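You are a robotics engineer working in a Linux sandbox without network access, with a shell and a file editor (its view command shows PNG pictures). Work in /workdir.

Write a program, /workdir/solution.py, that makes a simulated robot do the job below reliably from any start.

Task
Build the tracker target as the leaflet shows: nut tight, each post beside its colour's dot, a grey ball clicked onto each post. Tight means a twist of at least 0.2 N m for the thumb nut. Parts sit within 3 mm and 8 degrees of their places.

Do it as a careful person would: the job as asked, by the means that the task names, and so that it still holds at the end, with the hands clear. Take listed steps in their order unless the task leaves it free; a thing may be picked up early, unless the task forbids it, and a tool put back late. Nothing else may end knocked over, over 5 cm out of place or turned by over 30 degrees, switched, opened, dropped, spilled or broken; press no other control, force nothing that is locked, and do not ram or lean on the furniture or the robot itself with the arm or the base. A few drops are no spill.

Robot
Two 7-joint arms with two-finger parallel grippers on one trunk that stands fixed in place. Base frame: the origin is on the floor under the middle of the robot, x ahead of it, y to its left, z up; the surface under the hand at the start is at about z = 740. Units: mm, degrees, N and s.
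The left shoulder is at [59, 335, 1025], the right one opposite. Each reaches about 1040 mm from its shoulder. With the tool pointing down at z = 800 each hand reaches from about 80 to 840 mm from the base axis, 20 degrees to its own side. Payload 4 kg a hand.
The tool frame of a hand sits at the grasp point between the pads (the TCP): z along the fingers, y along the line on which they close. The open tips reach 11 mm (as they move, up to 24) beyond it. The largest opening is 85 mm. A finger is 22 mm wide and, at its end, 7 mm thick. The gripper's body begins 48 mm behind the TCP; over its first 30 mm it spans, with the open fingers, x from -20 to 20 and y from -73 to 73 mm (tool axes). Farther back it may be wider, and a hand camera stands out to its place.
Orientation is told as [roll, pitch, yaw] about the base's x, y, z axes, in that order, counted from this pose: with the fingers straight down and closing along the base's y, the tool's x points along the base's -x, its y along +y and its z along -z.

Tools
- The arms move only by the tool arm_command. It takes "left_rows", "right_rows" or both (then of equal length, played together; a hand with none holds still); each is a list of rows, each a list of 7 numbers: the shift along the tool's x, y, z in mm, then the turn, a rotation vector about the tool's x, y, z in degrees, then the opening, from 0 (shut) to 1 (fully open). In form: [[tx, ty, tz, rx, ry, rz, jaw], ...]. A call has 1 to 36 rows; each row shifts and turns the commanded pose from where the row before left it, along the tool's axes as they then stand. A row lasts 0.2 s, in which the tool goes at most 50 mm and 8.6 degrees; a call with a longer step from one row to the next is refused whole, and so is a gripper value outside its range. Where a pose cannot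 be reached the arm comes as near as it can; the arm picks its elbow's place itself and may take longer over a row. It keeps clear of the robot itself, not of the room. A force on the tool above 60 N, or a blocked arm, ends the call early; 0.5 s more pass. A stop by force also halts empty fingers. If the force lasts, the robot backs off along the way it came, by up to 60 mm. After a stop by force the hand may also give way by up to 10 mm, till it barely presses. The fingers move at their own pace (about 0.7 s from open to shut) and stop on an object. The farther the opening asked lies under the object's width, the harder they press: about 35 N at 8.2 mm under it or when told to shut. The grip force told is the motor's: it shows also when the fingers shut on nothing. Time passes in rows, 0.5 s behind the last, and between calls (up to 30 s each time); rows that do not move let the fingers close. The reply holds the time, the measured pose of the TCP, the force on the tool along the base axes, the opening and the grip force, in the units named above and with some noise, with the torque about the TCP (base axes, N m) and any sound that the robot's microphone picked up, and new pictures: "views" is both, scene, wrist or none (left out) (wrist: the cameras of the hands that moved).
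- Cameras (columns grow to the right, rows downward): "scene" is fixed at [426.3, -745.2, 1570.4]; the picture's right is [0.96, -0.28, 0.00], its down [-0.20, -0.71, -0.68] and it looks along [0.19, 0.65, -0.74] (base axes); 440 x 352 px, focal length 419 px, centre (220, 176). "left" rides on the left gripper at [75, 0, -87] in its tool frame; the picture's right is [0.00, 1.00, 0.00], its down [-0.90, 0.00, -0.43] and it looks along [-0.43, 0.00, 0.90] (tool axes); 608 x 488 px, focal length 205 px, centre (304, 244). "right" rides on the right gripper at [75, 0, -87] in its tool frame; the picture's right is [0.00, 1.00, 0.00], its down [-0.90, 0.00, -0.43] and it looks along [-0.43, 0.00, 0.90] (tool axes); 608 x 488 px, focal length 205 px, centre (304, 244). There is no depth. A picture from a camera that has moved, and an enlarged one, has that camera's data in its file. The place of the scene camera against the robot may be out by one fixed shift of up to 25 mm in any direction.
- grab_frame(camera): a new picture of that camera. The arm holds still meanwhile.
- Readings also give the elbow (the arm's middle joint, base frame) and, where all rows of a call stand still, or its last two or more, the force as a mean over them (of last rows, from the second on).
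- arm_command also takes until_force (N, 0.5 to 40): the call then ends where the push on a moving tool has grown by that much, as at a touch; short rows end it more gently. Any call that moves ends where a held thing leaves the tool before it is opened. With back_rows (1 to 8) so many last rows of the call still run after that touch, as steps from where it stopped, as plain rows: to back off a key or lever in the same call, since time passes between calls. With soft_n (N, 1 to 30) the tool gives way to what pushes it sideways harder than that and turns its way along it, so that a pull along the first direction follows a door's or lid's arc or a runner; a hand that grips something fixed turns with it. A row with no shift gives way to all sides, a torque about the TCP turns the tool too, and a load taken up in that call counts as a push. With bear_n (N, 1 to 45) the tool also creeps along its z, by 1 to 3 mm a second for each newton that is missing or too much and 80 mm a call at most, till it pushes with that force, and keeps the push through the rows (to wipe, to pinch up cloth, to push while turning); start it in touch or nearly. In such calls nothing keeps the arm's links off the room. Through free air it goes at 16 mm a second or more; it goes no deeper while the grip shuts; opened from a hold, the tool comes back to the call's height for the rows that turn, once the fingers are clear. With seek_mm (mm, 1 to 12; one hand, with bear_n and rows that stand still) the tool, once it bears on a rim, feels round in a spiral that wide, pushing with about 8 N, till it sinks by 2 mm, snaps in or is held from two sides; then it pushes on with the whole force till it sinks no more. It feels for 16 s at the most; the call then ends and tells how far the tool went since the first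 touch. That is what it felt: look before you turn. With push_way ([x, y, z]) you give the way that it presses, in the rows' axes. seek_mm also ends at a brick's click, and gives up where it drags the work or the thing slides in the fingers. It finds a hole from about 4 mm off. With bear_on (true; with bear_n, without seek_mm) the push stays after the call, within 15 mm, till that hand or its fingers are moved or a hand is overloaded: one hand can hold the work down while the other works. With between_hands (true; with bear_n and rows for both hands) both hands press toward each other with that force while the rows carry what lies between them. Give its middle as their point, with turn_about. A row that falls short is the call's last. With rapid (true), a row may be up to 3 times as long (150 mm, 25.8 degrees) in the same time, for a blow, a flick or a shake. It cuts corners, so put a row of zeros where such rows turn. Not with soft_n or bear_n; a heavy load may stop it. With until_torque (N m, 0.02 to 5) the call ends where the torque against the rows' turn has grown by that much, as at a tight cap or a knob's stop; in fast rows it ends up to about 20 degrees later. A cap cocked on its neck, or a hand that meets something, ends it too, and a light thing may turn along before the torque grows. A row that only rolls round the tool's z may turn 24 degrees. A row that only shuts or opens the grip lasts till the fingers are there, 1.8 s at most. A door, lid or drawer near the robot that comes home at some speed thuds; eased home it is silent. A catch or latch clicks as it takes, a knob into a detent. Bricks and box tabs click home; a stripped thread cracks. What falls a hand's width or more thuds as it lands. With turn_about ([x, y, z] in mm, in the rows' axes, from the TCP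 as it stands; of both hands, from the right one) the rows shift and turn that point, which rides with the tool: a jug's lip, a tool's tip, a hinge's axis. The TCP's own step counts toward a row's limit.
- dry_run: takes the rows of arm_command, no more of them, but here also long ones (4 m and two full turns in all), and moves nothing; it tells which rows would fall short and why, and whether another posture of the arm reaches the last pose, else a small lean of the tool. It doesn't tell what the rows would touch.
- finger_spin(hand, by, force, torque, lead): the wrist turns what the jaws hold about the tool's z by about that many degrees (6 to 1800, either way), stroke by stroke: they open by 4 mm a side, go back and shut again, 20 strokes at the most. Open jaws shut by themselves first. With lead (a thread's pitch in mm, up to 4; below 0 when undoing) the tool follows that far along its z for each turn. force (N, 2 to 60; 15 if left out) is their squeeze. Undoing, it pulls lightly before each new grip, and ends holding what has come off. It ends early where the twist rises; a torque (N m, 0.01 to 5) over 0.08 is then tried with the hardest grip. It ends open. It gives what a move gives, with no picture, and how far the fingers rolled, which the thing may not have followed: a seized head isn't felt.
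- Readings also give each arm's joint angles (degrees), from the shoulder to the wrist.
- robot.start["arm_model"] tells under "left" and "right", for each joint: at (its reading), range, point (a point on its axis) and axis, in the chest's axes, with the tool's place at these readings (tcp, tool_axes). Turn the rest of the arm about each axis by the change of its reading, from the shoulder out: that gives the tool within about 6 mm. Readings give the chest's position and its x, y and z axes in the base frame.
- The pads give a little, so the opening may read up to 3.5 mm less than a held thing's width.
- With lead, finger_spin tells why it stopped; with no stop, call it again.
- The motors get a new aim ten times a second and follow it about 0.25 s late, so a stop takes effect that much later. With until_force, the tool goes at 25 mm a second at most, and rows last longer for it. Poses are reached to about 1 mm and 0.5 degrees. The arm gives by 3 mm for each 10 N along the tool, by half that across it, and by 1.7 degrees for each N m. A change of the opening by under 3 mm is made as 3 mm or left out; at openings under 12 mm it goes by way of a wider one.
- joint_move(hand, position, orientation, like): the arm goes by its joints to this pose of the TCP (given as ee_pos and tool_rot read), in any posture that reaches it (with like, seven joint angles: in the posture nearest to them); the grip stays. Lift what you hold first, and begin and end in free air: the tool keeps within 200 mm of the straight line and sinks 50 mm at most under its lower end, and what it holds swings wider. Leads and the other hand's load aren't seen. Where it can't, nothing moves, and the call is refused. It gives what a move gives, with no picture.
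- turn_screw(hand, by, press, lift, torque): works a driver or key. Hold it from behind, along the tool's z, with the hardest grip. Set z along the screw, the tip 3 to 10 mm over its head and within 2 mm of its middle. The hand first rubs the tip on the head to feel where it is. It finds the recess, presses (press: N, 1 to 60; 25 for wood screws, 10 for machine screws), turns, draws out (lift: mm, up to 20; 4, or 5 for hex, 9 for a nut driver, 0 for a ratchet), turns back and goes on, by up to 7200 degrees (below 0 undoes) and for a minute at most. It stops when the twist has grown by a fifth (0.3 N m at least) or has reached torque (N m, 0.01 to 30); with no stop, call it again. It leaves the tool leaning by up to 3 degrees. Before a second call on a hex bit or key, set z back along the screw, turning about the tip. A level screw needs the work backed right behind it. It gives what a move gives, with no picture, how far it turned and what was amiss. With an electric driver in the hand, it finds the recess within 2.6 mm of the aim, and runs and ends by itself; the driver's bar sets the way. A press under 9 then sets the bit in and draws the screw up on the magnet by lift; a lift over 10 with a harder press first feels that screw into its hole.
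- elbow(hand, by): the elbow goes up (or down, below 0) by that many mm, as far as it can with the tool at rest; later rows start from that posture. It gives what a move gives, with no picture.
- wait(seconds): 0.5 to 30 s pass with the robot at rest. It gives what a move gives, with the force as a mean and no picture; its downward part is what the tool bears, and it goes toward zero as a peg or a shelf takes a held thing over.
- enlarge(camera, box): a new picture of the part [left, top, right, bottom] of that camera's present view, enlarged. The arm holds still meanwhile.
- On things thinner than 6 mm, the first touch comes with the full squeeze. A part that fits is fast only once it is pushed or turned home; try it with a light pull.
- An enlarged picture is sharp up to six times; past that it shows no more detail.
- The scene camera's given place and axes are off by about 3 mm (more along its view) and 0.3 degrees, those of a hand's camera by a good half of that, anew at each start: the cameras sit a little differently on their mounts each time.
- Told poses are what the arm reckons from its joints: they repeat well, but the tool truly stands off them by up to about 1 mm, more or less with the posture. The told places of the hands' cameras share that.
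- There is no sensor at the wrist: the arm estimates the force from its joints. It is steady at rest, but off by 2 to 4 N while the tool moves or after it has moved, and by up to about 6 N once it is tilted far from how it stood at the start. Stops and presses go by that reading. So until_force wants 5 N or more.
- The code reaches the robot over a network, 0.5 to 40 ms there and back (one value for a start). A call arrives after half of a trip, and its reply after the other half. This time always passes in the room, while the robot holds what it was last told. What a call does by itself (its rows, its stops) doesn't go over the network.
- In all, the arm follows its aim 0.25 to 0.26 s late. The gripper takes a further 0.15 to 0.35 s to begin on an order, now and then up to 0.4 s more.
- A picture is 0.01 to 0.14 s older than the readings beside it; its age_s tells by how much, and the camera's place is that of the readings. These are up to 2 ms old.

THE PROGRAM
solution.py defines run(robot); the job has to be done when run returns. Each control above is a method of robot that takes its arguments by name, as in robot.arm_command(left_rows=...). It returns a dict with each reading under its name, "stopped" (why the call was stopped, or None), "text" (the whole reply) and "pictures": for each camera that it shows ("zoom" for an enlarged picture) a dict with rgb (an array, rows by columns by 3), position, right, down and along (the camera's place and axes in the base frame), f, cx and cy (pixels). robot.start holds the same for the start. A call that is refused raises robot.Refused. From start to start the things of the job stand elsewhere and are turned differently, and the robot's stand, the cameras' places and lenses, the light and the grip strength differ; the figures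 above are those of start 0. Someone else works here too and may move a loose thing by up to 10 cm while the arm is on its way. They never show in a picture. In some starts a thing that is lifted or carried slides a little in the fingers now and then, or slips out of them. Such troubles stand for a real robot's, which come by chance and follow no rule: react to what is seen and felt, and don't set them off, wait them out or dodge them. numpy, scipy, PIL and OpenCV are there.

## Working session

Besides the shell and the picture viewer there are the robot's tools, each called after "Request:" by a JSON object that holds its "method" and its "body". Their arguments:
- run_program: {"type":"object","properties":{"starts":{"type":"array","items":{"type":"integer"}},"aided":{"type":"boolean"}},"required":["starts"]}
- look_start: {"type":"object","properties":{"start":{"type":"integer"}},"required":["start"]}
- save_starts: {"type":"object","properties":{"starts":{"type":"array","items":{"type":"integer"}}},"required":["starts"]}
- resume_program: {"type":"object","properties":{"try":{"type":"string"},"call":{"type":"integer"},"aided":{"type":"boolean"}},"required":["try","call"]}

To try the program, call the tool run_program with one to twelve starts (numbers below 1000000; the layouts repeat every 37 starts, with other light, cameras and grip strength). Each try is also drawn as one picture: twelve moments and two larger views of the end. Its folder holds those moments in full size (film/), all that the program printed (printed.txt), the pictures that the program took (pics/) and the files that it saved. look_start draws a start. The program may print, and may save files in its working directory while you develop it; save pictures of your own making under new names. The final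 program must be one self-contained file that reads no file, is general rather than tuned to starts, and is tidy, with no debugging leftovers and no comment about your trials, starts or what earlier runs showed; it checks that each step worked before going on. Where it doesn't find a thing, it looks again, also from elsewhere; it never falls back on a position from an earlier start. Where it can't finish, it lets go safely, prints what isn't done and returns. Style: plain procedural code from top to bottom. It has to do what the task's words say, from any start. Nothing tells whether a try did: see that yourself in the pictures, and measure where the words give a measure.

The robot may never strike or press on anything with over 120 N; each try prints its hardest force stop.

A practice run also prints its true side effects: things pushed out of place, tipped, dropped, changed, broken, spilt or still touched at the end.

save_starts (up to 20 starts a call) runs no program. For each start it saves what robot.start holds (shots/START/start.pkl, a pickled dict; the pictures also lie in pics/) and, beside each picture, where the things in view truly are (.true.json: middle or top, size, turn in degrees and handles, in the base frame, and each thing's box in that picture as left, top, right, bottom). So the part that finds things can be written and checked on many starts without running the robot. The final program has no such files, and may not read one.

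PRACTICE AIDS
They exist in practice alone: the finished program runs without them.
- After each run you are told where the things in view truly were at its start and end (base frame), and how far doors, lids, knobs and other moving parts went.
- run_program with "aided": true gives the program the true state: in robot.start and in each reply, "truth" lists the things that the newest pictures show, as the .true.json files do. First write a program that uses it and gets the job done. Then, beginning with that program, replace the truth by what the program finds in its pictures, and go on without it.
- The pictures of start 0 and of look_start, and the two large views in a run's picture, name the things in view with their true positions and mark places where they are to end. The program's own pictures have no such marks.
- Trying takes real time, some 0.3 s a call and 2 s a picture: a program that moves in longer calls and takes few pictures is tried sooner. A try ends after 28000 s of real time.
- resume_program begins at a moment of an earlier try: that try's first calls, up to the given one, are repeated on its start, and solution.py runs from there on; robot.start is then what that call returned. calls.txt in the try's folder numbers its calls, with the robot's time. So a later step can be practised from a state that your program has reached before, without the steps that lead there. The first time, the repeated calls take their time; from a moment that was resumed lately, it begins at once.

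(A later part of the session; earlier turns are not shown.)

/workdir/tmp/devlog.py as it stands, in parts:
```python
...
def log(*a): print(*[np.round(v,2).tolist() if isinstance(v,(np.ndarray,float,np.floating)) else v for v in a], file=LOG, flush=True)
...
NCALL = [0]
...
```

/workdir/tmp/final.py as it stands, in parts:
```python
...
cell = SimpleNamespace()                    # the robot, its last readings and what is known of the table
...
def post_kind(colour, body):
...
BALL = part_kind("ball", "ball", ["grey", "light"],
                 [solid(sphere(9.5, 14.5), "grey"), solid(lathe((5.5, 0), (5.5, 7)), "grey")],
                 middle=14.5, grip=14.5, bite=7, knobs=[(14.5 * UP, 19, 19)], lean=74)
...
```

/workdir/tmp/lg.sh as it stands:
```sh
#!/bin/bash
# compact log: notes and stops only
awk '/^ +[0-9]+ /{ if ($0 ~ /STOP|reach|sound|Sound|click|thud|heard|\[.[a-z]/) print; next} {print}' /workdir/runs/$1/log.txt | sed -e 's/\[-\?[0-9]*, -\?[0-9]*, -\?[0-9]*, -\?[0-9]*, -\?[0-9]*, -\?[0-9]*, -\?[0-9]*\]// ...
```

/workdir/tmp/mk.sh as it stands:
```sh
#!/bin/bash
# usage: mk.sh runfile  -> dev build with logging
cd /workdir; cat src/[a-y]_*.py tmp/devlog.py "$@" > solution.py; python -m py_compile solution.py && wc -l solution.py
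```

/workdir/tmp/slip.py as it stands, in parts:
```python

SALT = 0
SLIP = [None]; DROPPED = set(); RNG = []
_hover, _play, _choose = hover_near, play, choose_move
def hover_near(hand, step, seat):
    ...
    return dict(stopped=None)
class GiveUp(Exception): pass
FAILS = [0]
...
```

Request:
{"method": "run_program", "body": {"starts": [91,74,44,46,62,95]}}

```text
start 91: the program ran to its end; ended at 1207 s after 554 calls; force stops 0; side effects: none; picture: runs/043_start91/film.png
truly, at the start (base frame, mm): short spacer middle [713.0, 332.0, 750.0], turned 80.0 degrees; four-armed star middle [763.0, 204.0, 748.0], turned -85.0 degrees; long spacer middle [471.0, -545.0, 755.0], turned 67.0 degrees; two-armed bar middle [399.0, -114.0, 748.0], turned 50.0 degrees; long post middle [587.0, 255.0, 784.0], turned -90.0 degrees; medium post middle [533.0, 205.0, 774.0], turned -90.0 degrees; short post middle [426.0, -18.0, 760.0], turned 178.0 degrees; medium post middle [587.0, 205.0, 774.0], turned -90.0 degrees; long post middle [587.0, 155.0, 784.0], turned -90.0 degrees; short post middle [561.0, 325.0, 760.0], turned -89.0 degrees; thumb nut middle [504.0, -226.0, 747.0], turned 7.0 degrees; marker ball middle [450.0, -314.0, 752.0], turned 61.0 degrees; marker ball middle [548.0, -264.0, 752.0], turned -177.0 degrees; marker ball middle [405.0, -409.0, 752.0], turned -55.0 degrees; marker ball middle [632.0, -193.0, 752.0], turned 134.0 degrees; marker ball middle [628.0, -292.0, 752.0], turned -147.0 degrees
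truly, at the end (base frame, mm): short spacer middle [573.0, -93.0, 766.0], turned 22.0 degrees; four-armed star middle [574.0, -91.0, 784.0], turned -90.0 degrees; long spacer middle [573.0, -93.0, 807.0], turned 113.0 degrees; two-armed bar middle [576.0, -93.0, 830.0], turned -90.0 degrees; long post middle [607.0, -167.0, 820.0], turned -121.0 degrees; medium post middle [619.0, -38.0, 810.0], turned -105.0 degrees; short post middle [521.0, -86.0, 846.0], turned 177.0 degrees; medium post middle [530.0, -143.0, 810.0], turned -90.0 degrees; long post middle [631.0, -98.0, 866.0], turned -120.0 degrees; short post middle [537.0, -14.0, 800.0], turned -118.0 degrees; thumb nut middle [573.0, -93.0, 845.0], turned -11.0 degrees; marker ball middle [631.0, -98.0, 913.0], turned 76.0 degrees; marker ball middle [607.0, -167.0, 867.0], turned -177.0 degrees; marker ball middle [521.0, -86.0, 873.0], turned -12.0 degrees; marker ball middle [537.0, -14.0, 827.0], turned 166.0 degrees; marker ball middle [619.0, -38.0, 847.0], turned -148.0 degrees
long spacer on the stem: the long spacer is no longer between the fingers
The tracker target is built.

start 74: the program ran to its end; ended at 1186 s after 538 calls; force stops 0; side effects: none; picture: runs/043_start74/film.png
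truly, at the start (base frame, mm): short spacer middle [600.0, 195.0, 750.0], turned -64.0 degrees; four-armed star middle [869.0, 206.0, 748.0], turned 10.0 degrees; long spacer middle [599.0, -123.0, 755.0], turned 125.0 degrees; two-armed bar middle [824.0, -42.0, 748.0], turned 178.0 degrees; long post middle [737.0, 255.0, 784.0], turned -90.0 degrees; medium post middle [683.0, 205.0, 774.0], turned -90.0 degrees; short post middle [585.0, 86.0, 760.0], turned -7.0 degrees; medium post middle [737.0, 205.0, 774.0], turned -90.0 degrees; long post middle [737.0, 155.0, 784.0], turned -90.0 degrees; short post middle [520.0, 332.0, 760.0], turned 151.0 degrees; thumb nut middle [799.0, -197.0, 747.0], turned 132.0 degrees; marker ball middle [637.0, -203.0, 752.0], turned 83.0 degrees; marker ball middle [537.0, -338.0, 752.0], turned -130.0 degrees; marker ball middle [715.0, -412.0, 760.0], turned -172.0 degrees; marker ball middle [693.0, -199.0, 752.0], turned -55.0 degrees; marker ball middle [659.0, -268.0, 752.0], turned -74.0 degrees
truly, at the end (base frame, mm): short spacer middle [725.0, -95.0, 766.0], turned -79.0 degrees; four-armed star middle [727.0, -93.0, 784.0], turned -91.0 degrees; long spacer middle [725.0, -95.0, 807.0], turned 110.0 degrees; two-armed bar middle [728.0, -94.0, 830.0], turned -91.0 degrees; long post middle [760.0, -169.0, 820.0], turned -121.0 degrees; medium post middle [772.0, -40.0, 810.0], turned -105.0 degrees; short post middle [690.0, -16.0, 800.0], turned -23.0 degrees; medium post middle [683.0, -145.0, 810.0], turned -60.0 degrees; long post middle [783.0, -101.0, 866.0], turned -106.0 degrees; short post middle [674.0, -87.0, 846.0], turned 105.0 degrees; thumb nut middle [725.0, -95.0, 845.0], turned 128.0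 degrees; marker ball middle [772.0, -40.0, 847.0], turned 85.0 degrees; marker ball middle [760.0, -169.0, 867.0], turned -115.0 degrees; marker ball middle [683.0, -145.0, 847.0], turned -156.0 degrees; marker ball middle [690.0, -16.0, 827.0], turned -71.0 degrees; marker ball middle [674.0, -87.0, 873.0], turned -47.0 degrees
The tracker target is built.

start 44: the program ran to its end; ended at 1342 s after 601 calls; force stops 0; side effects: none; picture: runs/043_start44/film.png
truly, at the start (base frame, mm): short spacer middle [771.0, 414.0, 750.0], turned 128.0 degrees; four-armed star middle [747.0, 222.0, 748.0], turned -91.0 degrees; long spacer middle [736.0, -438.0, 755.0], turned -168.0 degrees; two-armed bar middle [488.0, 66.0, 748.0], turned 15.0 degrees; long post middle [637.0, 355.0, 784.0], turned -90.0 degrees; medium post middle [583.0, 305.0, 774.0], turned -90.0 degrees; short post middle [585.0, 143.0, 760.0], turned 178.0 degrees; medium post middle [637.0, 305.0, 774.0], turned -90.0 degrees; long post middle [637.0, 255.0, 784.0], turned -90.0 degrees; short post middle [613.0, 460.0, 760.0], turned -29.0 degrees; thumb nut middle [735.0, -36.0, 747.0], turned 143.0 degrees; marker ball middle [706.0, -86.0, 752.0], turned -27.0 degrees; marker ball middle [583.0, -295.0, 760.0], turned -90.0 degrees; marker ball middle [583.0, -345.0, 760.0], turned -90.0 degrees; marker ball middle [628.0, -297.0, 760.0], turned 33.0 degrees; marker ball middle [754.0, -247.0, 752.0], turned 156.0 degrees
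truly, at the end (base frame, mm): four-armed star middle [627.0, 7.0, 784.0], turned -90.0 degrees; long spacer middle [625.0, 5.0, 807.0], turned -99.0 degrees; two-armed bar middle [628.0, 6.0, 830.0], turned -90.0 degrees; long post middle [682.0, 0.0, 866.0], turned -120.0 degrees; medium post middle [582.0, -46.0, 810.0], turned -120.0 degrees; short post middle [573.0, 13.0, 846.0], turned 178.0 degrees; medium post middle [671.0, 60.0, 810.0], turned -75.0 degrees; long post middle [659.0, -70.0, 820.0], turned -105.0 degrees; short post middle [589.0, 83.0, 800.0], turned -75.0 degrees; thumb nut middle [625.0, 5.0, 845.0], turned 138.0 degrees; marker ball middle [682.0, 0.0, 913.0], turned -14.0 degrees; marker ball middle [659.0, -70.0, 867.0], turned -60.0 degrees; marker ball middle [589.0, 83.0, 827.0], turned -45.0 degrees; marker ball middle [573.0, 13.0, 873.0], turned 63.0 degrees; marker ball middle [671.0, 60.0, 847.0], turned -125.0 degrees; marker ball middle [582.0, -46.0, 847.0], turned 105.0 degrees
short spacer on the stem: the fingers closed to 0.0 mm instead of on the short spacer
The tracker target is built.

start 46: the program ran to its end; ended at 1238 s after 540 calls; force stops 0; side effects: none; picture: runs/043_start46/film.png
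truly, at the start (base frame, mm): short spacer middle [671.0, 151.0, 750.0], turned -145.0 degrees; four-armed star middle [775.0, 316.0, 748.0], turned 13.0 degrees; long spacer middle [699.0, -131.0, 755.0], turned -114.0 degrees; two-armed bar middle [778.0, -7.0, 748.0], turned -33.0 degrees; long post middle [637.0, 355.0, 784.0], turned -90.0 degrees; medium post middle [583.0, 305.0, 774.0], turned -90.0 degrees; short post middle [513.0, 101.0, 760.0], turned -35.0 degrees; medium post middle [637.0, 305.0, 774.0], turned -90.0 degrees; long post middle [637.0, 255.0, 784.0], turned -90.0 degrees; short post middle [528.0, 438.0, 760.0], turned 96.0 degrees; thumb nut middle [589.0, -124.0, 747.0], turned -26.0 degrees; marker ball middle [648.0, -98.0, 752.0], turned 37.0 degrees; marker ball middle [593.0, -165.0, 748.0], turned -167.0 degrees; marker ball middle [587.0, -368.0, 760.0], turned -43.0 degrees; marker ball middle [792.0, -146.0, 752.0], turned -23.0 degrees; marker ball middle [773.0, -217.0, 752.0], turned -55.0 degrees
truly, at the end (base frame, mm): short spacer middle [625.0, 4.0, 766.0], turned -128.0 degrees; four-armed star middle [627.0, 7.0, 784.0], turned -90.0 degrees; long spacer middle [625.0, 4.0, 807.0], turned -129.0 degrees; two-armed bar middle [628.0, 5.0, 830.0], turned -91.0 degrees; long post middle [683.0, -1.0, 866.0], turned -121.0 degrees; medium post middle [672.0, 60.0, 810.0], turned -120.0 degrees; short post middle [573.0, 13.0, 846.0], turned -35.0 degrees; medium post middle [583.0, -45.0, 810.0], turned -76.0 degrees; long post middle [659.0, -70.0, 820.0], turned -105.0 degrees; short post middle [589.0, 83.0, 800.0], turned 51.0 degrees; thumb nut middle [625.0, 5.0, 845.0], turned -105.0 degrees; marker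 ball middle [659.0, -70.0, 867.0], turned 43.0 degrees; marker ball middle [683.0, -1.0, 913.0], turned -102.0 degrees; marker ball middle [672.0, 60.0, 847.0], turned 16.0 degrees; marker ball middle [583.0, -45.0, 847.0], turned -24.0 degrees; marker ball middle [589.0, 83.0, 827.0], turned 4.0 degrees
The tracker target is built.

start 62: the program ran to its end; ended at 1245 s after 550 calls; force stops 0; side effects: none; picture: runs/043_start62/film.png
truly, at the start (base frame, mm): short spacer middle [473.0, -50.0, 750.0], turned 85.0 degrees; four-armed star middle [762.0, 280.0, 748.0], turned -109.0 degrees; long spacer middle [579.0, -445.0, 755.0], turned 176.0 degrees; two-armed bar middle [657.0, -142.0, 748.0], turned -156.0 degrees; long post middle [587.0, 355.0, 784.0], turned -90.0 degrees; medium post middle [533.0, 305.0, 774.0], turned -90.0 degrees; short post middle [335.0, 179.0, 760.0], turned -5.0 degrees; medium post middle [587.0, 305.0, 774.0], turned -90.0 degrees; long post middle [587.0, 255.0, 784.0], turned -90.0 degrees; short post middle [362.0, 271.0, 760.0], turned 119.0 degrees; thumb nut middle [520.0, -146.0, 747.0], turned 51.0 degrees; marker ball middle [361.0, -174.0, 752.0], turned -159.0 degrees; marker ball middle [438.0, -198.0, 752.0], turned -88.0 degrees; marker ball middle [448.0, -320.0, 748.0], turned -119.0 degrees; marker ball middle [581.0, -93.0, 752.0], turned 78.0 degrees; marker ball middle [548.0, -246.0, 760.0], turned 7.0 degrees
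truly, at the end (base frame, mm): short spacer middle [574.0, 6.0, 766.0], turned 85.0 degrees; four-armed star middle [577.0, 7.0, 784.0], turned -90.0 degrees; two-armed bar middle [578.0, 5.0, 830.0], turned -91.0 degrees; long post middle [610.0, -69.0, 820.0], turned -120.0 degrees; medium post middle [622.0, 60.0, 810.0], turned -120.0 degrees; short post middle [524.0, 13.0, 846.0], turned -21.0 degrees; medium post middle [533.0, -46.0, 810.0], turned -90.0 degrees; long post middle [633.0, -1.0, 866.0], turned -106.0 degrees; short post middle [539.0, 83.0, 800.0], turned 104.0 degrees; thumb nut middle [575.0, 5.0, 845.0], turned 24.0 degrees; marker ball middle [610.0, -69.0, 867.0], turned -131.0 degrees; marker ball middle [533.0, -46.0, 847.0], turned -74.0 degrees; marker ball middle [633.0, -1.0, 913.0], turned -75.0 degrees; marker ball middle [524.0, 13.0, 873.0], turned 93.0 degrees; marker ball middle [539.0, 83.0, 827.0], turned 36.0 degrees; marker ball middle [622.0, 60.0, 847.0], turned -152.0 degrees
The tracker target is built.

start 95: the program ran to its end; ended at 1213 s after 536 calls; force stops 0; side effects: none; picture: runs/043_start95/film.png
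truly, at the start (base frame, mm): short spacer middle [518.0, -88.0, 750.0], turned -151.0 degrees; four-armed star middle [809.0, 169.0, 748.0], turned 82.0 degrees; long spacer middle [623.0, 54.0, 755.0], turned 138.0 degrees; two-armed bar middle [650.0, -145.0, 748.0], turned -85.0 degrees; long post middle [687.0, 305.0, 784.0], turned -90.0 degrees; medium post middle [633.0, 255.0, 774.0], turned -90.0 degrees; short post middle [498.0, 182.0, 760.0], turned 102.0 degrees; medium post middle [687.0, 255.0, 774.0], turned -90.0 degrees; long post middle [687.0, 205.0, 784.0], turned -90.0 degrees; short post middle [497.0, 252.0, 760.0], turned 101.0 degrees; thumb nut middle [771.0, -72.0, 747.0], turned 92.0 degrees; marker ball middle [643.0, -217.0, 752.0], turned -77.0 degrees; marker ball middle [633.0, -345.0, 760.0], turned -90.0 degrees; marker ball middle [569.0, -322.0, 752.0], turned 135.0 degrees; marker ball middle [697.0, -194.0, 752.0], turned 14.0 degrees; marker ball middle [687.0, -345.0, 760.0], turned -90.0 degrees
truly, at the end (base frame, mm): short spacer middle [676.0, -45.0, 766.0], turned -159.0 degrees; four-armed star middle [677.0, -43.0, 784.0], turned -90.0 degrees; long spacer middle [676.0, -45.0, 807.0], turned 139.0 degrees; two-armed bar middle [678.0, -45.0, 830.0], turned -90.0 degrees; long post middle [709.0, -119.0, 820.0], turned -120.0 degrees; medium post middle [722.0, 10.0, 810.0], turned -105.0 degrees; short post middle [624.0, -38.0, 846.0], turned 87.0 degrees; medium post middle [632.0, -95.0, 810.0], turned -61.0 degrees; long post middle [733.0, -50.0, 866.0], turned -106.0 degrees; short post middle [639.0, 33.0, 800.0], turned 85.0 degrees; thumb nut middle [675.0, -45.0, 845.0], turned 72.0 degrees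; marker ball middle [639.0, 33.0, 827.0], turned -63.0 degrees; marker ball middle [733.0, -50.0, 913.0], turned -60.0 degrees; marker ball middle [709.0, -119.0, 867.0], turned 150.0 degrees; marker ball middle [722.0, 10.0, 847.0], turned -1.0 degrees; marker ball middle [624.0, -38.0, 873.0], turned -61.0 degrees
The tracker target is built.
```

```bash
cd /workdir; for r in runs/043_*; do echo $r; grep -E "^PLAN|^TROUBLE|^RETRY|^target" $r/log.txt | awk '!/ seat (left|right) [012]\./' | cut -c1-150; done; tmp/lg.sh 043_start91 150 | grep -v -E "^   search|^grip|^over" | grep -v "u[0-9]* \[.STOP:touch" | sed -n 1,75p | grep -E "^(measure|PLAN|down|target|base|TROU)"
```

```text
runs/043_start44
PLAN short spacer on the stem stopover right 0.0 15.0 5.0 ball [705.6, -85.05, 740.0] [520.0, 180.0, 740.0]
TROUBLE the fingers closed to 0.0 mm instead of on the short spacer
PLAN short spacer on the stem seat left 3.25 30.0 30.0 short spacer [726.27, 361.65, 740.0] [624.42, 5.73, 756.0]
target [0.0, 0.0, 0.0] [0.0, 0.0, -0.32]
runs/043_start46
PLAN short spacer on the stem stopover right 0.0 15.0 5.0 ball [646.92, -98.14, 740.0] [560.0, 160.0, 740.0]
target [0.0, 0.0, 0.0] [0.0, 0.0, -0.17]
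PLAN ball on the green post on the bar stopover left 3.36 -52.75 10.0 ball [590.48, -153.68, 745.5] [466.06, 300.0, 745.5]
PLAN ball on the green post on the bar stopover left 1.19 0.0 -40.0 ball [466.06, 300.0, 745.5] [560.0, 160.0, 740.0]
runs/043_start62
PLAN short spacer on the stem stopover left 0.0 -45.0 5.0 ball [581.05, -92.95, 740.0] [400.0, -260.0, 740.0]
target [0.0, 0.0, -0.0] [0.0, 0.0, -0.44]
PLAN ball on the blue post on the star seat right 3.75 0.0 40.0 ball [616.82, -335.92, 740.0] [620.3, 59.31, 835.0]
PLAN ball on the green post on the bar stopover right 1.26 -23.66 -45.0 ball [436.68, -314.43, 745.5] [550.0, -150.0, 740.0]
runs/043_start74
PLAN bar on the stem stopover right 3.32 19.65 25.0 bar [822.36, -38.79, 740.0] [540.0, 200.0, 740.0]
PLAN thumb nut tight stopover right 3.56 -30.0 15.0 thumb nut [798.92, -198.87, 740.0] [560.0, -170.0, 740.0]
target [0.0, 0.0, 0.0] [0.0, 0.0, -0.44]
runs/043_start91
PLAN short spacer on the stem stopover right 0.04 0.0 10.0 ball [631.26, -193.41, 740.0] [470.0, 80.0, 740.0]
TROUBLE the long spacer is no longer between the fingers
target [0.0, 0.0, 0.0] [0.0, 0.0, 0.16]
target [0.0, 0.0, 0.0] [0.0, 0.0, -0.75]
runs/043_start95
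PLAN short spacer on the stem stopover right 0.1 15.0 15.0 thumb nut [770.63, -71.24, 740.0] [560.0, 130.0, 740.0]
PLAN star on the stem stopover left 2.82 14.33 20.0 star [811.4, 171.93, 740.0] [450.0, -220.0, 740.0]
target [0.0, -0.0, 0.0] [0.0, 0.0, -0.27]
base 0.96
PLAN short spacer on the stem stopover right 0.04 0 10 ball [631.26 -193.41 740] [470 80 740]
PLAN short spacer on the stem seat left 2 0 40 short spacer [713.38 332.11 740] [574.82 -95.29 756]
measure 76 0.95 52.95 [0.68 0.35 0] [0 0 -0.01]
down [-0.4 -0.33 0.53]
measure 85 0.57 82 [-0.34 -0.56 0] [0 0 0]
PLAN star on the stem seat left 0.06 -17.13 10 star [762.2 201.96 740] [574.82 -95.29 776]
measure 98 0.94 62.36 [0.21 0.41 0] [0 0 -0.02]
down [-0.02 0.27 -0.29]
measure 111 0.88 284.7 [0.02 0.37 0] [0 0 0.42]
PLAN long spacer on the stem seat right 0.05 -30 5 long spacer [470.19 -545.86 740] [574.82 -95.29 792]
TROUBLE the long spacer is no longer between the fingers
base 0.9
measure 167 0.84 378.01 [-0.09 0.58 0] [0 0 0.16]
target [0 0 0] [0 0 0.16]
PLAN long spacer on the stem seat right 0.05 15 5 long spacer [573.52 -194.2 740] [574.82 -95.29 792]
measure 182 0.82 85.57 [-0.49 0.19 0] [0 0 -0.02]
down [0.74 -0.18 0.2]
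measure 189 0.6 84.08 [0.48 -0.52 0] [0 0 0]
PLAN bar on the stem seat right 0.6 117.22 0 bar [401.52 -117.01 740] [574.82 -95.29 822]
measure 202 0.9 73.7 [-0.11 0.44 0] [0 0 0]
down [0.4 0.28 0.6]
measure 209 0.78 189.19 [0.3 0.11 0] [0 0 0.26]
PLAN thumb nut tight seat right 0 15 0 thumb nut [503.4 -227.1 740] [574.82 -95.29 838]
measure 221 0.82 167.36 [-0.49 -0.25 0] [0 0 0.1]
down [0.09 0.73 5.21]
measure 240 0.94 288.08 [-2.85 2.45 0] [0 0 -0.69]
measure 245 0.94 289.11 [-2.8 2.71 0] [0 0 -0.72]
measure 250 0.93 288.67 [-2.75 2.59 0] [0 0 -0.75]
measure 255 0.94 290.01 [-2.67 2.6 0] [0 0 -0.77]
measure 260 0.93 288.82 [-2.69 2.61 0] [0 0 -0.8]
measure 265 0.94 288.38 [-2.86 2.74 0] [0 0 -0.82]
measure 277 0.7 72.52 [-2.46 2.11 0] [0 0 0]
measure 279 0.9 365.63 [-2.5 2.67 0] [0 0 -0.75]
target [0 0 0] [0 0 -0.75]
measure 281 0.83 178.97 [-2.42 2.72 0] [0 0 -0.01]
PLAN red post on the star seat left 0 0 5 red post [560.98 325.39 740] [538.57 -17.31 780]
measure 294 0.91 145.39 [-2.13 3.21 0] [0 0 0]
down [-0.04 -0.09 -0.28]
measure 303 0.88 60.41 [0.56 -0.11 0] [0 0 0]
PLAN blue post on the star seat left 0.1 -45 0 blue post [586.89 205.32 744] [532.34 -145.8 780]
measure 315 0.89 160.17 [-2.13 3.12 0] [0 0 0]
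down [0.14 0.02 -0.05]
measure 322 0.82 56.29 [-0.07 -0.13 0] [0 0 0]
```

```bash
cd /workdir; grep -E "^ +(22[6-9]|23[0-9]) " runs/043_start91/log.txt | cut -c1-250; for r in runs/043_* runs/039_*; do grep -E " finge " $r/log.txt | awk '{printf "%s%s%s ",$5,$6,$7} END{print ""}'; done
```

```text
  226 finge r 580.6 [572.1, -92.1, 868.0] -169.9 -1.1 F [-0.4, -0.3, -0.1] w 36.5 0.1 [47, 47, 42, 77, -32, 65, -171] {'by': 1500, 'force': 15, 'torque': 0.2, 'lead': 0.75} ['fingers rolled: 900.0', 'strokes: 6']
  227 finge r 620.4 [572.3, -92.2, 867.3] -116.1 -0.0 F [-0.5, -2.0, -0.9] w 37.2 0.0 [40, 45, 29, 77, -22, 62, -124] {'by': 1500, 'force': 15, 'torque': 0.2, 'lead': 0.75} ['STOP:the twist at the wrist rose to the torque asked for', 'fingers rolled:
  228 arm_c r 622.5 [572.3, -92.2, 867.3] -116.1 -0.0 F [-0.2, -1.7, -0.6] w 24.0 15.0 [40, 45, 29, 77, -22, 62, -124]  
  229 arm_c r 624.8 [572.3, -92.2, 867.3] -116.1 -0.0 F [-0.5, -1.8, -0.7] w 38.4 0.1 [40, 45, 29, 77, -22, 62, -124]  
  230 arm_c r 627.1 [572.3, -92.2, 867.4] -116.1 -0.0 F [0.0, -1.7, -0.8] w 24.0 18.2 [40, 45, 29, 77, -22, 62, -124]  
  231 arm_c r 629.4 [572.3, -92.2, 867.4] -116.1 -0.0 F [-0.3, -1.8, -0.6] w 38.4 0.1 [40, 45, 29, 77, -22, 62, -124]  
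  232 arm_c r 631.9 [572.3, -92.2, 867.4] -116.1 -0.0 F [-0.3, -1.8, -0.6] w 24.0 24.9 [40, 45, 29, 77, -22, 62, -124]  
  233 arm_c r 634.2 [572.3, -92.3, 867.4] -116.1 -0.0 F [-0.5, -1.9, -0.7] w 38.4 0.0 [40, 45, 29, 77, -22, 62, -124]  
  234 arm_c r 636.8 [572.3, -92.2, 867.4] -116.2 0.0 F [-0.4, -1.3, -0.5] w 24.0 31.1 [40, 45, 29, 77, -22, 62, -124]  
  235 arm_c r 639.1 [572.3, -92.3, 867.4] -116.2 0.0 F [-0.3, -1.4, -0.7] w 38.4 0.1 [40, 45, 29, 77, -22, 62, -124]  
  236 arm_c r 644.2 [572.4, -92.5, 867.3] 37.6 0.6 F [0.8, -0.9, -1.0] w 38.4 0.0 [20, 43, -9, 76, 8, 60, 6]  
  237 arm_c r 646.5 [572.4, -92.5, 867.4] 37.6 0.6 F [0.7, -1.0, -1.0] w 25.9 31.1 [19, 43, -9, 76, 8, 60, 6]  
  238 arm_c r 649.2 [572.1, -92.6, 867.3] 14.0 0.6 F [-0.9, -1.4, 0.0] w 24.0 26.3 [23, 43, -3, 76, 3, 60, -13]  
  239 arm_c r 651.5 [572.1, -92.6, 867.3] 14.0 0.6 F [-1.0, -1.2, -0.2] w 38.4 0.0 [23, 43, -3, 76, 3, 60, -13]  
[622.9,4.5,870.6] [622.9,5.1,869.8] [622.7,4.9,869.3] [622.1,4.9,870.0] 
[624.2,4.5,869.8] [624.2,4.8,866.8] [624.4,4.9,866.2] 
[574.7,4.6,869.1] [574.2,4.7,867.7] [574.3,4.5,867.5] 
[724.5,-94.6,869.3] [724.4,-94.8,868.2] [723.8,-95.5,866.6] 
[572.9,-92.5,869.4] [572.1,-92.1,868.0] [572.3,-92.2,867.3] 
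[674.4,-44.7,869.5] [675.0,-44.8,867.3] [674.9,-44.4,866.4] 
[574.5,-94.8,869.1] [574.8,-94.8,867.8] [574.9,-94.7,867.1] 
[675.1,-45.0,866.7] [674.4,-45.1,864.9] [675.0,-45.4,863.7] 
[674.7,-45.3,871.2] [675.2,-45.0,869.7] [675.2,-44.6,869.3] 
[575.3,-144.8,868.2] [574.8,-144.6,865.6] [575.0,-144.6,865.9] 
[674.6,-44.0,868.7] [673.4,-44.7,867.5] [674.0,-44.4,865.4] 
[574.5,-144.5,868.2] [574.4,-144.3,866.4] [574.7,-144.4,865.0] 
```

```bash
cd /workdir; python - <<'E'
s=open('tmp/slip.py').read()
s=s[:s.index('class GiveUp')].replace('SALT = 0','SALT = 7').replace("_hover, _play, _choose = hover_near, play, choose_move","_hover, _play = hover_near, play")
s+='''MOST_MOVES = 12
_build = build
def build(steps):
    import io, contextlib
    steps = list(steps)
    while True:
        with contextlib.redirect_stdout(io.StringIO()): _build(steps)
        bad = next((s for s in steps if not s.part), None)
        if bad is None: return
        log('GAVEUP', bad.name, NCALL[0]); print('gave up', bad.name)
        if bad.kind.family not in ('post', 'ball'): return
        steps = [s for s in steps if s is not bad and s.onto is not bad]
        if bad.kind is BALL: return
        next(p for p in cell.parts if p.kind is bad.kind and not p.built and (p.pose is None or all(q.pose for q in cell.parts if q.kind is bad.kind))).kind = post_kind('red', 26)
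'''
s=s.replace("        next(p for p in cell.parts if p.kind is bad.kind and not p.built and (p.pose is None or all(q.pose for q in cell.parts if q.kind is bad.kind))).kind = post_kind('red', 26)\n","        return\n")
s=s[:s.index('MOST_MOVES = 12')]+'MOST_MOVES = 14\n'
open('tmp/slip.py','w').write(s)
E
cat tmp/slip.py; tmp/mk.sh tmp/slip.py; cp -r src tmp/src_043; cp tmp/final.py tmp/sol_043.py
```

```text
SALT = 7
SLIP = [None]; DROPPED = set(); RNG = []
_hover, _play = hover_near, play
def hover_near(hand, step, seat):
    if not RNG: RNG.append(np.random.default_rng(int(abs(cell.robot.start['left_ee_pos'][0]) * 10) + SALT))
    if id(step) not in DROPPED:
        DROPPED.add(id(step))
        if RNG[0].random() < (0.35 if step.kind.family in ('post', 'ball') else 0.8): SLIP[0] = RNG[0].uniform(0, 340)
    _hover(hand, step, seat)
def play(hand, poses, *a, **k):
    if SLIP[0] is None or len(poses) < 3: return _play(hand, poses, *a, **k)
    arm = cell.arms[hand]; d, SLIP[0] = SLIP[0], None
    cum = np.cumsum([length(q[0] - p[0]) for p, q in zip([arm.aim] + poses, poses)])
    n = int(np.searchsorted(cum, d if d < cum[-1] else d % cum[-1]))
    if n: _play(hand, poses[:n], rest=0)
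    log('SLIP', arm.load.kind.name, load_pose(hand)[0], 'base', cell.base[0], round(d), round(cum[-1]))
    arm.opening = arm.load.kind.width + 8
    _play(hand, poses[n:n + 3], rest=3)
    _play(hand, [raised(arm.aim, 30)], rest=1)
    set_opening(hand, 0)
    return dict(stopped=None)
MOST_MOVES = 14
1723 solution.py
```

Request:
{"method": "run_program", "body": {"starts": [1,2,3,5,8,11]}}

```text
start 1: the program ran to its end; ended at 2592 s after 1101 calls; force stops 0; side effects: none; picture: runs/044_start1/film.png
truly, at the start (base frame, mm): short spacer middle [523.0, 311.0, 750.0], turned -24.0 degrees; four-armed star middle [828.0, 98.0, 748.0], turned -90.0 degrees; long spacer middle [815.0, -307.0, 755.0], turned -43.0 degrees; two-armed bar middle [629.0, -204.0, 748.0], turned -17.0 degrees; long post middle [687.0, 305.0, 784.0], turned -90.0 degrees; medium post middle [633.0, 255.0, 774.0], turned -90.0 degrees; short post middle [490.0, 92.0, 760.0], turned -80.0 degrees; medium post middle [687.0, 255.0, 774.0], turned -90.0 degrees; long post middle [687.0, 205.0, 784.0], turned -90.0 degrees; short post middle [652.0, 340.0, 760.0], turned -123.0 degrees; thumb nut middle [779.0, -179.0, 747.0], turned 16.0 degrees; marker ball middle [555.0, -283.0, 752.0], turned 65.0 degrees; marker ball middle [515.0, -260.0, 752.0], turned 165.0 degrees; marker ball middle [568.0, -335.0, 752.0], turned -153.0 degrees; marker ball middle [697.0, -236.0, 752.0], turned -97.0 degrees; marker ball middle [769.0, -223.0, 752.0], turned -75.0 degrees
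truly, at the end (base frame, mm): short spacer middle [675.0, -45.0, 766.0], turned -37.0 degrees; four-armed star middle [677.0, -43.0, 784.0], turned -90.0 degrees; long spacer middle [675.0, -44.0, 807.0], turned -43.0 degrees; two-armed bar middle [678.0, -44.0, 830.0], turned -89.0 degrees; long post middle [733.0, -48.0, 866.0], turned -119.0 degrees; medium post middle [722.0, 10.0, 810.0], turned -90.0 degrees; short post middle [639.0, 33.0, 800.0], turned -94.0 degrees; medium post middle [633.0, -95.0, 810.0], turned -60.0 degrees; long post middle [710.0, -119.0, 820.0], turned -106.0 degrees; short post middle [624.0, -39.0, 846.0], turned -61.0 degrees; thumb nut middle [675.0, -45.0, 845.0], turned -80.0 degrees; marker ball middle [639.0, 33.0, 827.0], turned 96.0 degrees; marker ball middle [624.0, -39.0, 873.0], turned -41.0 degrees; marker ball middle [733.0, -48.0, 913.0], turned 122.0 degrees; marker ball middle [722.0, 10.0, 847.0], turned 9.0 degrees; marker ball middle [633.0, -95.0, 847.0], turned -60.0 degrees
short spacer on the stem: the short spacer is no longer between the fingers
bar on the stem: the bar is no longer between the fingers
thumb nut tight: the thumb nut is no longer between the fingers
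blue post on the star: the blue post is no longer between the fingers
ball on the blue post on the star: the ball is no longer between the fingers
ball on the red post on the bar: the ball is no longer between the fingers
ball on the red post on the bar: the ball is no longer between the fingers
The tracker target is built.

start 2: the program ran to its end; ended at 2651 s after 1076 calls; force stops 0; side effects: none; picture: runs/044_start2/film.png
truly, at the start (base frame, mm): short spacer middle [454.0, 171.0, 750.0], turned 171.0 degrees; four-armed star middle [770.0, 141.0, 748.0], turned -95.0 degrees; long spacer middle [702.0, -211.0, 755.0], turned 151.0 degrees; two-armed bar middle [782.0, -201.0, 748.0], turned 158.0 degrees; long post middle [637.0, 305.0, 784.0], turned -90.0 degrees; medium post middle [583.0, 255.0, 774.0], turned -90.0 degrees; short post middle [481.0, 31.0, 760.0], turned -142.0 degrees; medium post middle [637.0, 255.0, 774.0], turned -90.0 degrees; long post middle [637.0, 205.0, 784.0], turned -90.0 degrees; short post middle [500.0, 383.0, 760.0], turned 12.0 degrees; thumb nut middle [771.0, -67.0, 747.0], turned -165.0 degrees; marker ball middle [482.0, -178.0, 752.0], turned -70.0 degrees; marker ball middle [546.0, -320.0, 748.0], turned -14.0 degrees; marker ball middle [474.0, -362.0, 752.0], turned 107.0 degrees; marker ball middle [689.0, -266.0, 752.0], turned 96.0 degrees; marker ball middle [599.0, -338.0, 760.0], turned 158.0 degrees
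truly, at the end (base frame, mm): short spacer middle [626.0, -44.0, 766.0], turned 127.0 degrees; four-armed star middle [627.0, -43.0, 784.0], turned -90.0 degrees; long spacer middle [625.0, -45.0, 807.0], turned -180.0 degrees; two-armed bar middle [628.0, -45.0, 830.0], turned -90.0 degrees; medium post middle [582.0, -95.0, 810.0], turned -129.0 degrees; short post middle [589.0, 33.0, 800.0], turned -143.0 degrees; medium post middle [606.0, 0.0, 812.0], turned -90.0 degrees; long post middle [637.0, 205.0, 784.0], turned -90.0 degrees; short post middle [524.0, 72.0, 746.0], turned 55.0 degrees; thumb nut middle [625.0, -45.0, 845.0], turned 148.0 degrees; marker ball middle [482.0, -178.0, 752.0], turned -70.0 degrees; marker ball middle [546.0, -320.0, 748.0], turned -14.0 degrees; marker ball middle [474.0, -362.0, 752.0], turned 107.0 degrees; marker ball middle [689.0, -266.0, 752.0], turned 96.0 degrees; marker ball middle [599.0, -338.0, 760.0], turned 158.0 degrees; marker ball middle [637.0, -395.0, 760.0], turned -90.0 degrees
short spacer on the stem: the short spacer is no longer between the fingers
star on the stem: the star is no longer between the fingers
bar on the stem: the bar is no longer between the fingers
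red post on the star: the red post is no longer between the fingers
blue post on the star: the blue post is no longer between the fingers
blue post on the star: no blue post is to be seen
blue post on the star: no blue post is to be seen
blue post on the star: no blue post is to be seen
blue post on the star: no blue post is to be seen
blue post on the star: no blue post is to be seen
blue post on the star: no blue post is to be seen
blue post on the star: no blue post is to be seen
blue post on the star: no blue post is to be seen
blue post on the star: no blue post is to be seen
blue post on the star: no blue post is to be seen
blue post on the star: no blue post is to be seen
blue post on the star: no blue post is to be seen
Not done: blue post on the star; green post on the star; red post on the bar; green post on the bar; ball on the red post on the star; ball on the blue post on the star; ball on the blue post on the star; ball on the green post on the star; ball on the red post on the bar; ball on the green post on the bar

start 3: the program ran to its end; ended at 1674 s after 700 calls; force stops 0; side effects: none; picture: runs/044_start3/film.png
truly, at the start (base frame, mm): short spacer middle [343.0, -30.0, 750.0], turned -30.0 degrees; four-armed star middle [705.0, 137.0, 748.0], turned 22.0 degrees; long spacer middle [712.0, -205.0, 755.0], turned -19.0 degrees; two-armed bar middle [396.0, -236.0, 748.0], turned -172.0 degrees; long post middle [587.0, 205.0, 784.0], turned -90.0 degrees; medium post middle [533.0, 155.0, 774.0], turned -90.0 degrees; short post middle [468.0, -32.0, 760.0], turned -48.0 degrees; medium post middle [587.0, 155.0, 774.0], turned -90.0 degrees; long post middle [587.0, 105.0, 784.0], turned -90.0 degrees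; short post middle [359.0, 80.0, 760.0], turned -81.0 degrees; thumb nut middle [609.0, -252.0, 747.0], turned 25.0 degrees; marker ball middle [458.0, -336.0, 752.0], turned -53.0 degrees; marker ball middle [411.0, -413.0, 752.0], turned -29.0 degrees; marker ball middle [421.0, -498.0, 752.0], turned -135.0 degrees; marker ball middle [587.0, -395.0, 760.0], turned -90.0 degrees; marker ball middle [587.0, -445.0, 760.0], turned -90.0 degrees
truly, at the end (base frame, mm): short spacer middle [575.0, -145.0, 766.0], turned -20.0 degrees; four-armed star middle [577.0, -143.0, 784.0], turned -89.0 degrees; long spacer middle [576.0, -144.0, 807.0], turned -23.0 degrees; two-armed bar middle [510.0, -151.0, 771.0], turned 143.0 degrees; long post middle [587.0, 205.0, 784.0], turned -90.0 degrees; medium post middle [533.0, 155.0, 774.0], turned -90.0 degrees; short post middle [468.0, -32.0, 760.0], turned -48.0 degrees; medium post middle [587.0, 155.0, 774.0], turned -90.0 degrees; long post middle [587.0, 105.0, 784.0], turned -90.0 degrees; short post middle [359.0, 80.0, 760.0], turned -81.0 degrees; thumb nut middle [609.0, -252.0, 747.0], turned 25.0 degrees; marker ball middle [458.0, -336.0, 752.0], turned -53.0 degrees; marker ball middle [411.0, -413.0, 752.0], turned -29.0 degrees; marker ball middle [421.0, -498.0, 752.0], turned -135.0 degrees; marker ball middle [587.0, -395.0, 760.0], turned -90.0 degrees; marker ball middle [587.0, -445.0, 760.0], turned -90.0 degrees
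short spacer on the stem: the short spacer is no longer between the fingers
star on the stem: the star is no longer between the fingers
bar on the stem: the bar is no longer between the fingers
bar on the stem: no bar is to be seen
bar on the stem: no bar is to be seen
bar on the stem: no bar is to be seen
bar on the stem: no bar is to be seen
bar on the stem: no bar is to be seen
bar on the stem: no bar is to be seen
bar on the stem: no bar is to be seen
bar on the stem: no bar is to be seen
bar on the stem: no bar is to be seen
bar on the stem: no bar is to be seen
bar on the stem: no bar is to be seen
Not done: bar on the stem; thumb nut tight; red post on the star; blue post on the star; blue post on the star; green post on the star; red post on the bar; green post on the bar; ball on the red post on the star; ball on the blue post on the star; ball on the blue post on the star; ball on the green post on the star; ball on the red post on the bar; ball on the green post on the bar

start 5: the program ran to its end; ended at 4428 s after 1871 calls; force stops 0; side effects: none; picture: runs/044_start5/film.png
truly, at the start (base frame, mm): short spacer middle [638.0, 121.0, 750.0], turned 160.0 degrees; four-armed star middle [777.0, 282.0, 748.0], turned -44.0 degrees; long spacer middle [739.0, -316.0, 755.0], turned -168.0 degrees; two-armed bar middle [497.0, -134.0, 748.0], turned -178.0 degrees; long post middle [637.0, 305.0, 784.0], turned -90.0 degrees; medium post middle [583.0, 255.0, 774.0], turned -90.0 degrees; short post middle [516.0, 237.0, 760.0], turned -78.0 degrees; medium post middle [637.0, 255.0, 774.0], turned -90.0 degrees; long post middle [637.0, 205.0, 784.0], turned -90.0 degrees; short post middle [405.0, 233.0, 760.0],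 turned 168.0 degrees; thumb nut middle [679.0, -224.0, 747.0], turned -88.0 degrees; marker ball middle [474.0, -229.0, 752.0], turned -129.0 degrees; marker ball middle [429.0, -343.0, 752.0], turned -165.0 degrees; marker ball middle [533.0, -456.0, 752.0], turned 24.0 degrees; marker ball middle [770.0, -232.0, 752.0], turned 178.0 degrees; marker ball middle [655.0, -345.0, 760.0], turned -6.0 degrees
truly, at the end (base frame, mm): short spacer middle [624.0, -45.0, 766.0], turned 137.0 degrees; four-armed star middle [625.0, -44.0, 784.0], turned -88.0 degrees; long spacer middle [623.0, -46.0, 807.0], turned -21.0 degrees; two-armed bar middle [626.0, -45.0, 830.0], turned -89.0 degrees; long post middle [660.0, -119.0, 820.0], turned -127.0 degrees; medium post middle [583.0, -98.0, 810.0], turned -152.0 degrees; short post middle [585.0, 31.0, 800.0], turned -83.0 degrees; medium post middle [668.0, 11.0, 810.0], turned -76.0 degrees; long post middle [681.0, -50.0, 866.0], turned 27.0 degrees; short post middle [572.0, -40.0, 846.0], turned 134.0 degrees; thumb nut middle [624.0, -46.0, 845.0], turned -22.0 degrees; marker ball middle [660.0, -119.0, 867.0], turned -122.0 degrees; marker ball middle [583.0, -98.0, 847.0], turned -148.0 degrees; marker ball middle [523.0, 139.0, 748.0], turned 14.0 degrees; marker ball middle [668.0, 11.0, 847.0], turned -90.0 degrees; marker ball middle [585.0, 31.0, 827.0], turned 23.0 degrees
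short spacer on the stem: the short spacer is no longer between the fingers
star on the stem: the star is no longer between the fingers
long spacer on the stem: the long spacer is no longer between the fingers
bar on the stem: the bar is no longer between the fingers
thumb nut tight: the thumb nut is no longer between the fingers
blue post on the star: the blue post is no longer between the fingers
green post on the bar: the green post is no longer between the fingers
ball on the red post on the star: the ball is no longer between the fingers
ball on the blue post on the star: the ball is no longer between the fingers
ball on the red post on the bar: the ball is no longer between the fingers
ball on the green post on the bar: the ball is not where it was seen
ball on the green post on the bar: the ball is not where it was seen
ball on the green post on the bar: the ball is not where it was seen
ball on the green post on the bar: the ball has left its place
ball on the green post on the bar: the ball is not where it was seen
ball on the green post on the bar: the ball is not where it was seen
ball on the green post on the bar: the ball is not where it was seen
ball on the green post on the bar: the ball is not where it was seen
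ball on the green post on the bar: the ball is not where it was seen
ball on the green post on the bar: the ball is not where it was seen
ball on the green post on the bar: the ball is not where it was seen
Not done: ball on the green post on the bar

start 8: the program ran to its end; ended at 2024 s after 851 calls; force stops 0; side effects: none; picture: runs/044_start8/film.png
truly, at the start (base frame, mm): short spacer middle [478.0, 24.0, 750.0], turned -147.0 degrees; four-armed star middle [817.0, 285.0, 748.0], turned -113.0 degrees; long spacer middle [783.0, 78.0, 755.0], turned 162.0 degrees; two-armed bar middle [770.0, -113.0, 748.0], turned -33.0 degrees; long post middle [637.0, 305.0, 784.0], turned -90.0 degrees; medium post middle [583.0, 255.0, 774.0], turned -90.0 degrees; short post middle [434.0, 6.0, 760.0], turned -117.0 degrees; medium post middle [637.0, 255.0, 774.0], turned -90.0 degrees; long post middle [637.0, 205.0, 784.0], turned -90.0 degrees; short post middle [407.0, 290.0, 760.0], turned 38.0 degrees; thumb nut middle [592.0, -195.0, 747.0], turned -90.0 degrees; marker ball middle [522.0, -309.0, 752.0], turned 148.0 degrees; marker ball middle [600.0, -294.0, 760.0], turned 139.0 degrees; marker ball middle [539.0, -352.0, 752.0], turned 118.0 degrees; marker ball middle [693.0, -167.0, 752.0], turned 120.0 degrees; marker ball middle [605.0, -334.0, 760.0], turned 96.0 degrees
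truly, at the end (base frame, mm): short spacer middle [625.0, -44.0, 766.0], turned -126.0 degrees; four-armed star middle [627.0, -43.0, 784.0], turned -90.0 degrees; long spacer middle [625.0, -45.0, 807.0], turned 99.0 degrees; two-armed bar middle [634.0, 0.0, 779.0], turned 69.0 degrees; long post middle [637.0, 305.0, 784.0], turned -90.0 degrees; medium post middle [583.0, 255.0, 774.0], turned -90.0 degrees; short post middle [434.0, 6.0, 760.0], turned -117.0 degrees; medium post middle [637.0, 255.0, 774.0], turned -90.0 degrees; long post middle [637.0, 205.0, 784.0], turned -90.0 degrees; short post middle [407.0, 290.0, 760.0], turned 38.0 degrees; thumb nut middle [592.0, -195.0, 747.0], turned -90.0 degrees; marker ball middle [522.0, -309.0, 752.0], turned 148.0 degrees; marker ball middle [600.0, -294.0, 760.0], turned 139.0 degrees; marker ball middle [539.0, -352.0, 752.0], turned 118.0 degrees; marker ball middle [693.0, -167.0, 752.0], turned 120.0 degrees; marker ball middle [605.0, -334.0, 760.0], turned 96.0 degrees
short spacer on the stem: the short spacer is no longer between the fingers
star on the stem: the star is no longer between the fingers
long spacer on the stem: the long spacer is no longer between the fingers
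bar on the stem: the bar is no longer between the fingers
bar on the stem: no bar is to be seen
bar on the stem: no bar is to be seen
bar on the stem: no bar is to be seen
bar on the stem: no bar is to be seen
bar on the stem: no bar is to be seen
bar on the stem: no bar is to be seen
bar on the stem: no bar is to be seen
bar on the stem: no bar is to be seen
bar on the stem: no bar is to be seen
bar on the stem: no bar is to be seen
bar on the stem: no bar is to be seen
Not done: bar on the stem; thumb nut tight; red post on the star; blue post on the star; blue post on the star; green post on the star; red post on the bar; green post on the bar; ball on the red post on the star; ball on the blue post on the star; ball on the blue post on the star; ball on the green post on the star; ball on the red post on the bar; ball on the green post on the bar

start 11: the program ran to its end; ended at 3625 s after 1483 calls; force stops 0; side effects: none; picture: runs/044_start11/film.png
truly, at the start (base frame, mm): short spacer middle [513.0, 444.0, 750.0], turned -138.0 degrees; four-armed star middle [716.0, 279.0, 748.0], turned -95.0 degrees; long spacer middle [456.0, -441.0, 755.0], turned 128.0 degrees; two-armed bar middle [717.0, 94.0, 748.0], turned 164.0 degrees; long post middle [587.0, 355.0, 784.0], turned -90.0 degrees; medium post middle [533.0, 305.0, 774.0], turned -90.0 degrees; short post middle [554.0, 145.0, 760.0], turned -116.0 degrees; medium post middle [587.0, 305.0, 774.0], turned -90.0 degrees; long post middle [587.0, 255.0, 784.0], turned -90.0 degrees; short post middle [345.0, 305.0, 760.0], turned 115.0 degrees; thumb nut middle [697.0, -85.0, 747.0], turned 91.0 degrees; marker ball middle [448.0, -90.0, 752.0], turned -121.0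 degrees; marker ball middle [533.0, -295.0, 760.0], turned -90.0 degrees; marker ball middle [551.0, -353.0, 760.0], turned 143.0 degrees; marker ball middle [710.0, -254.0, 752.0], turned 12.0 degrees; marker ball middle [688.0, -341.0, 752.0], turned -166.0 degrees
truly, at the end (base frame, mm): short spacer middle [543.0, 32.0, 766.0], turned 166.0 degrees; four-armed star middle [543.0, 34.0, 784.0], turned -80.0 degrees; long spacer middle [542.0, 32.0, 807.0], turned -147.0 degrees; two-armed bar middle [545.0, 33.0, 830.0], turned -80.0 degrees; long post middle [591.0, 40.0, 762.0], turned -95.0 degrees; medium post middle [578.0, 95.0, 810.0], turned 137.0 degrees; short post middle [492.0, 102.0, 800.0], turned -106.0 degrees; medium post middle [509.0, -25.0, 810.0], turned -80.0 degrees; long post middle [588.0, -35.0, 820.0], turned -95.0 degrees; short post middle [468.0, 71.0, 746.0], turned -179.0 degrees; thumb nut middle [541.0, 32.0, 845.0], turned -67.0 degrees; marker ball middle [448.0, -90.0, 752.0], turned -121.0 degrees; marker ball middle [533.0, -295.0, 760.0], turned -90.0 degrees; marker ball middle [551.0, -353.0, 760.0], turned 143.0 degrees; marker ball middle [710.0, -254.0, 752.0], turned 12.0 degrees; marker ball middle [688.0, -341.0, 752.0], turned -166.0 degrees
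short spacer on the stem: the short spacer is no longer between the fingers
star on the stem: the star is no longer between the fingers
long spacer on the stem: the long spacer is no longer between the fingers
thumb nut tight: the thumb nut is no longer between the fingers
blue post on the star: the blue post is no longer between the fingers
blue post on the star: the blue post is no longer between the fingers
green post on the star: the green post is no longer between the fingers
red post on the bar: the red post is no longer between the fingers
Not done: red post on the bar; green post on the bar; ball on the red post on the star; ball on the blue post on the star; ball on the blue post on the star; ball on the green post on the star; ball on the red post on the bar; ball on the green post on the bar
```

```bash
cd /workdir; cat > tmp/nat.py <<'E'
import re,glob,numpy as np,os
for f in sorted(glob.glob('/workdir/runs/0*/log.txt')):
    L=open(f).read().split('\n')
    if any(l.startswith(('SLIP','TOSS')) for l in L) or int(f.split('/')[-2][:3]) in range(33,39): continue
    plan=None
    for i,l in enumerate(L):
        if l.startswith('PLAN'): plan=l
        if 'held thing left' in l and plan:
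            v=[np.array(eval(x)) for x in re.findall(r'\[-?[\d.]+, -?[\d.]+, -?[\d.]+\]',plan)]; p=np.array(eval(re.findall(r'\[-?[\d.]+, -?[\d.]+, -?[\d.]+\]',l)[0]))
            if len(v)==2: print(f.split('/')[-2],plan[5:22],'from pick %.0f to goal %.0f z %.0f'%(np.hypot(*(p-v[0])[:2]),np.hypot(*(p-v[1])[:2]),p[2]))
E
python tmp/nat.py; grep -E "^PLAN|^TROUBLE|^RETRY|^target|^SLIP|^close|^shift" runs/044_start11/log.txt | tail -28 | cut -c1-170
```

```text
014_start2 star on the stem  from pick 35 to goal 198 z 890
024_start5 star on the stem  from pick 69 to goal 291 z 842
024_start5 blue post on the  from pick 62 to goal 201 z 892
025_start43 bar on the stem [ from pick 172 to goal 126 z 1026
025_start48 short spacer on t from pick 333 to goal 110 z 880
025_start48 long spacer on th from pick 238 to goal 235 z 872
025_start53 star on the stem  from pick 0 to goal 242 z 885
025_start53 blue post on the  from pick 39 to goal 221 z 888
032_start26 star on the stem  from pick 3 to goal 203 z 820
032_start26 star on the stem  from pick 87 to goal 117 z 859
032_start26 ball on the green from pick 154 to goal 87 z 886
032_start28 bar on the stem s from pick 1 to goal 206 z 792
032_start29 bar on the stem s from pick 4 to goal 331 z 771
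032_start30 ball on the blue  from pick 144 to goal 222 z 867
032_start31 long spacer on th from pick 330 to goal 124 z 886
039_start54 bar on the stem s from pick 2 to goal 174 z 826
039_start57 long spacer on th from pick 2 to goal 294 z 834
039_start57 red post on the s from pick 62 to goal 197 z 837
039_start58 red post on the b from pick 221 to goal 94 z 880
043_start91 long spacer on th from pick 392 to goal 72 z 892
shift [-0.01, 0.42, -0.16] [2.2, -0.3, -17.7] 24.0
shift [-0.11, 0.42, -0.26] [2.1, -0.3, -17.7] 24.0
shift [-0.01, 0.42, 1.54] [2.7, -0.5, -14.9] 24.0
target [0.0, 0.0, -0.0] [0.0, 0.0, 0.0]
target [0.0, 0.0, 0.0] [0.0, 0.0, -0.16]
PLAN red post on the bar shift right 0.41 45.0 -10.0 [543.04, 33.11, 740.0] 1
shift [-0.36, 0.46, -8.62] [2.3, 0.5, -18.5] 24.0
shift [0.94, 0.46, 2.78] [2.2, -1.0, -17.0] 24.0
shift [0.44, 1.16, 1.18] [2.6, -1.1, -17.7] 24.0
target [0.0, 0.0, 0.0] [0.0, 0.0, 0.0]
target [0.0, 0.0, 0.0] [0.0, 0.0, 0.15]
PLAN red post on the bar shift right 0.41 45.0 0.0 [543.04, 33.11, 740.0] 1
shift [0.29, -0.48, -0.36] [2.8, -0.7, -17.5] 24.0
shift [0.09, -0.58, -0.76] [3.3, -0.4, -17.3] 24.0
shift [-0.01, -0.38, 0.34] [1.9, -1.0, -16.6] 24.0
target [0.0, 0.0, 0.0] [0.0, 0.0, 0.0]
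target [0.0, -0.0, 0.0] [0.0, 0.0, -0.22]
PLAN red post on the bar shift right 0.41 45.0 -10.0 [543.04, 33.11, 740.0] 1
shift [0.64, 0.16, -0.22] [3.0, 0.3, -17.7] 24.0
shift [0.24, -0.14, -0.32] [2.3, 0.2, -17.8] 24.0
shift [0.64, 0.76, 1.18] [2.0, -1.1, -15.9] 24.0
target [0.0, 0.0, 0.0] [0.0, 0.0, 0.0]
target [0.0, 0.0, 0.0] [0.0, 0.0, 0.08]
PLAN red post on the bar shift right 0.41 45.0 -10.0 [543.04, 33.11, 740.0] 1
shift [0.04, 0.56, 1.69] [2.3, -0.2, -16.9] 24.0
shift [0.04, 0.56, 0.59] [2.1, -0.5, -17.1] 24.0
shift [-0.06, 0.56, 0.79] [1.8, -1.0, -16.0] 24.0
target [0.0, 0.0, 0.0] [0.0, 0.0, -0.0]
```

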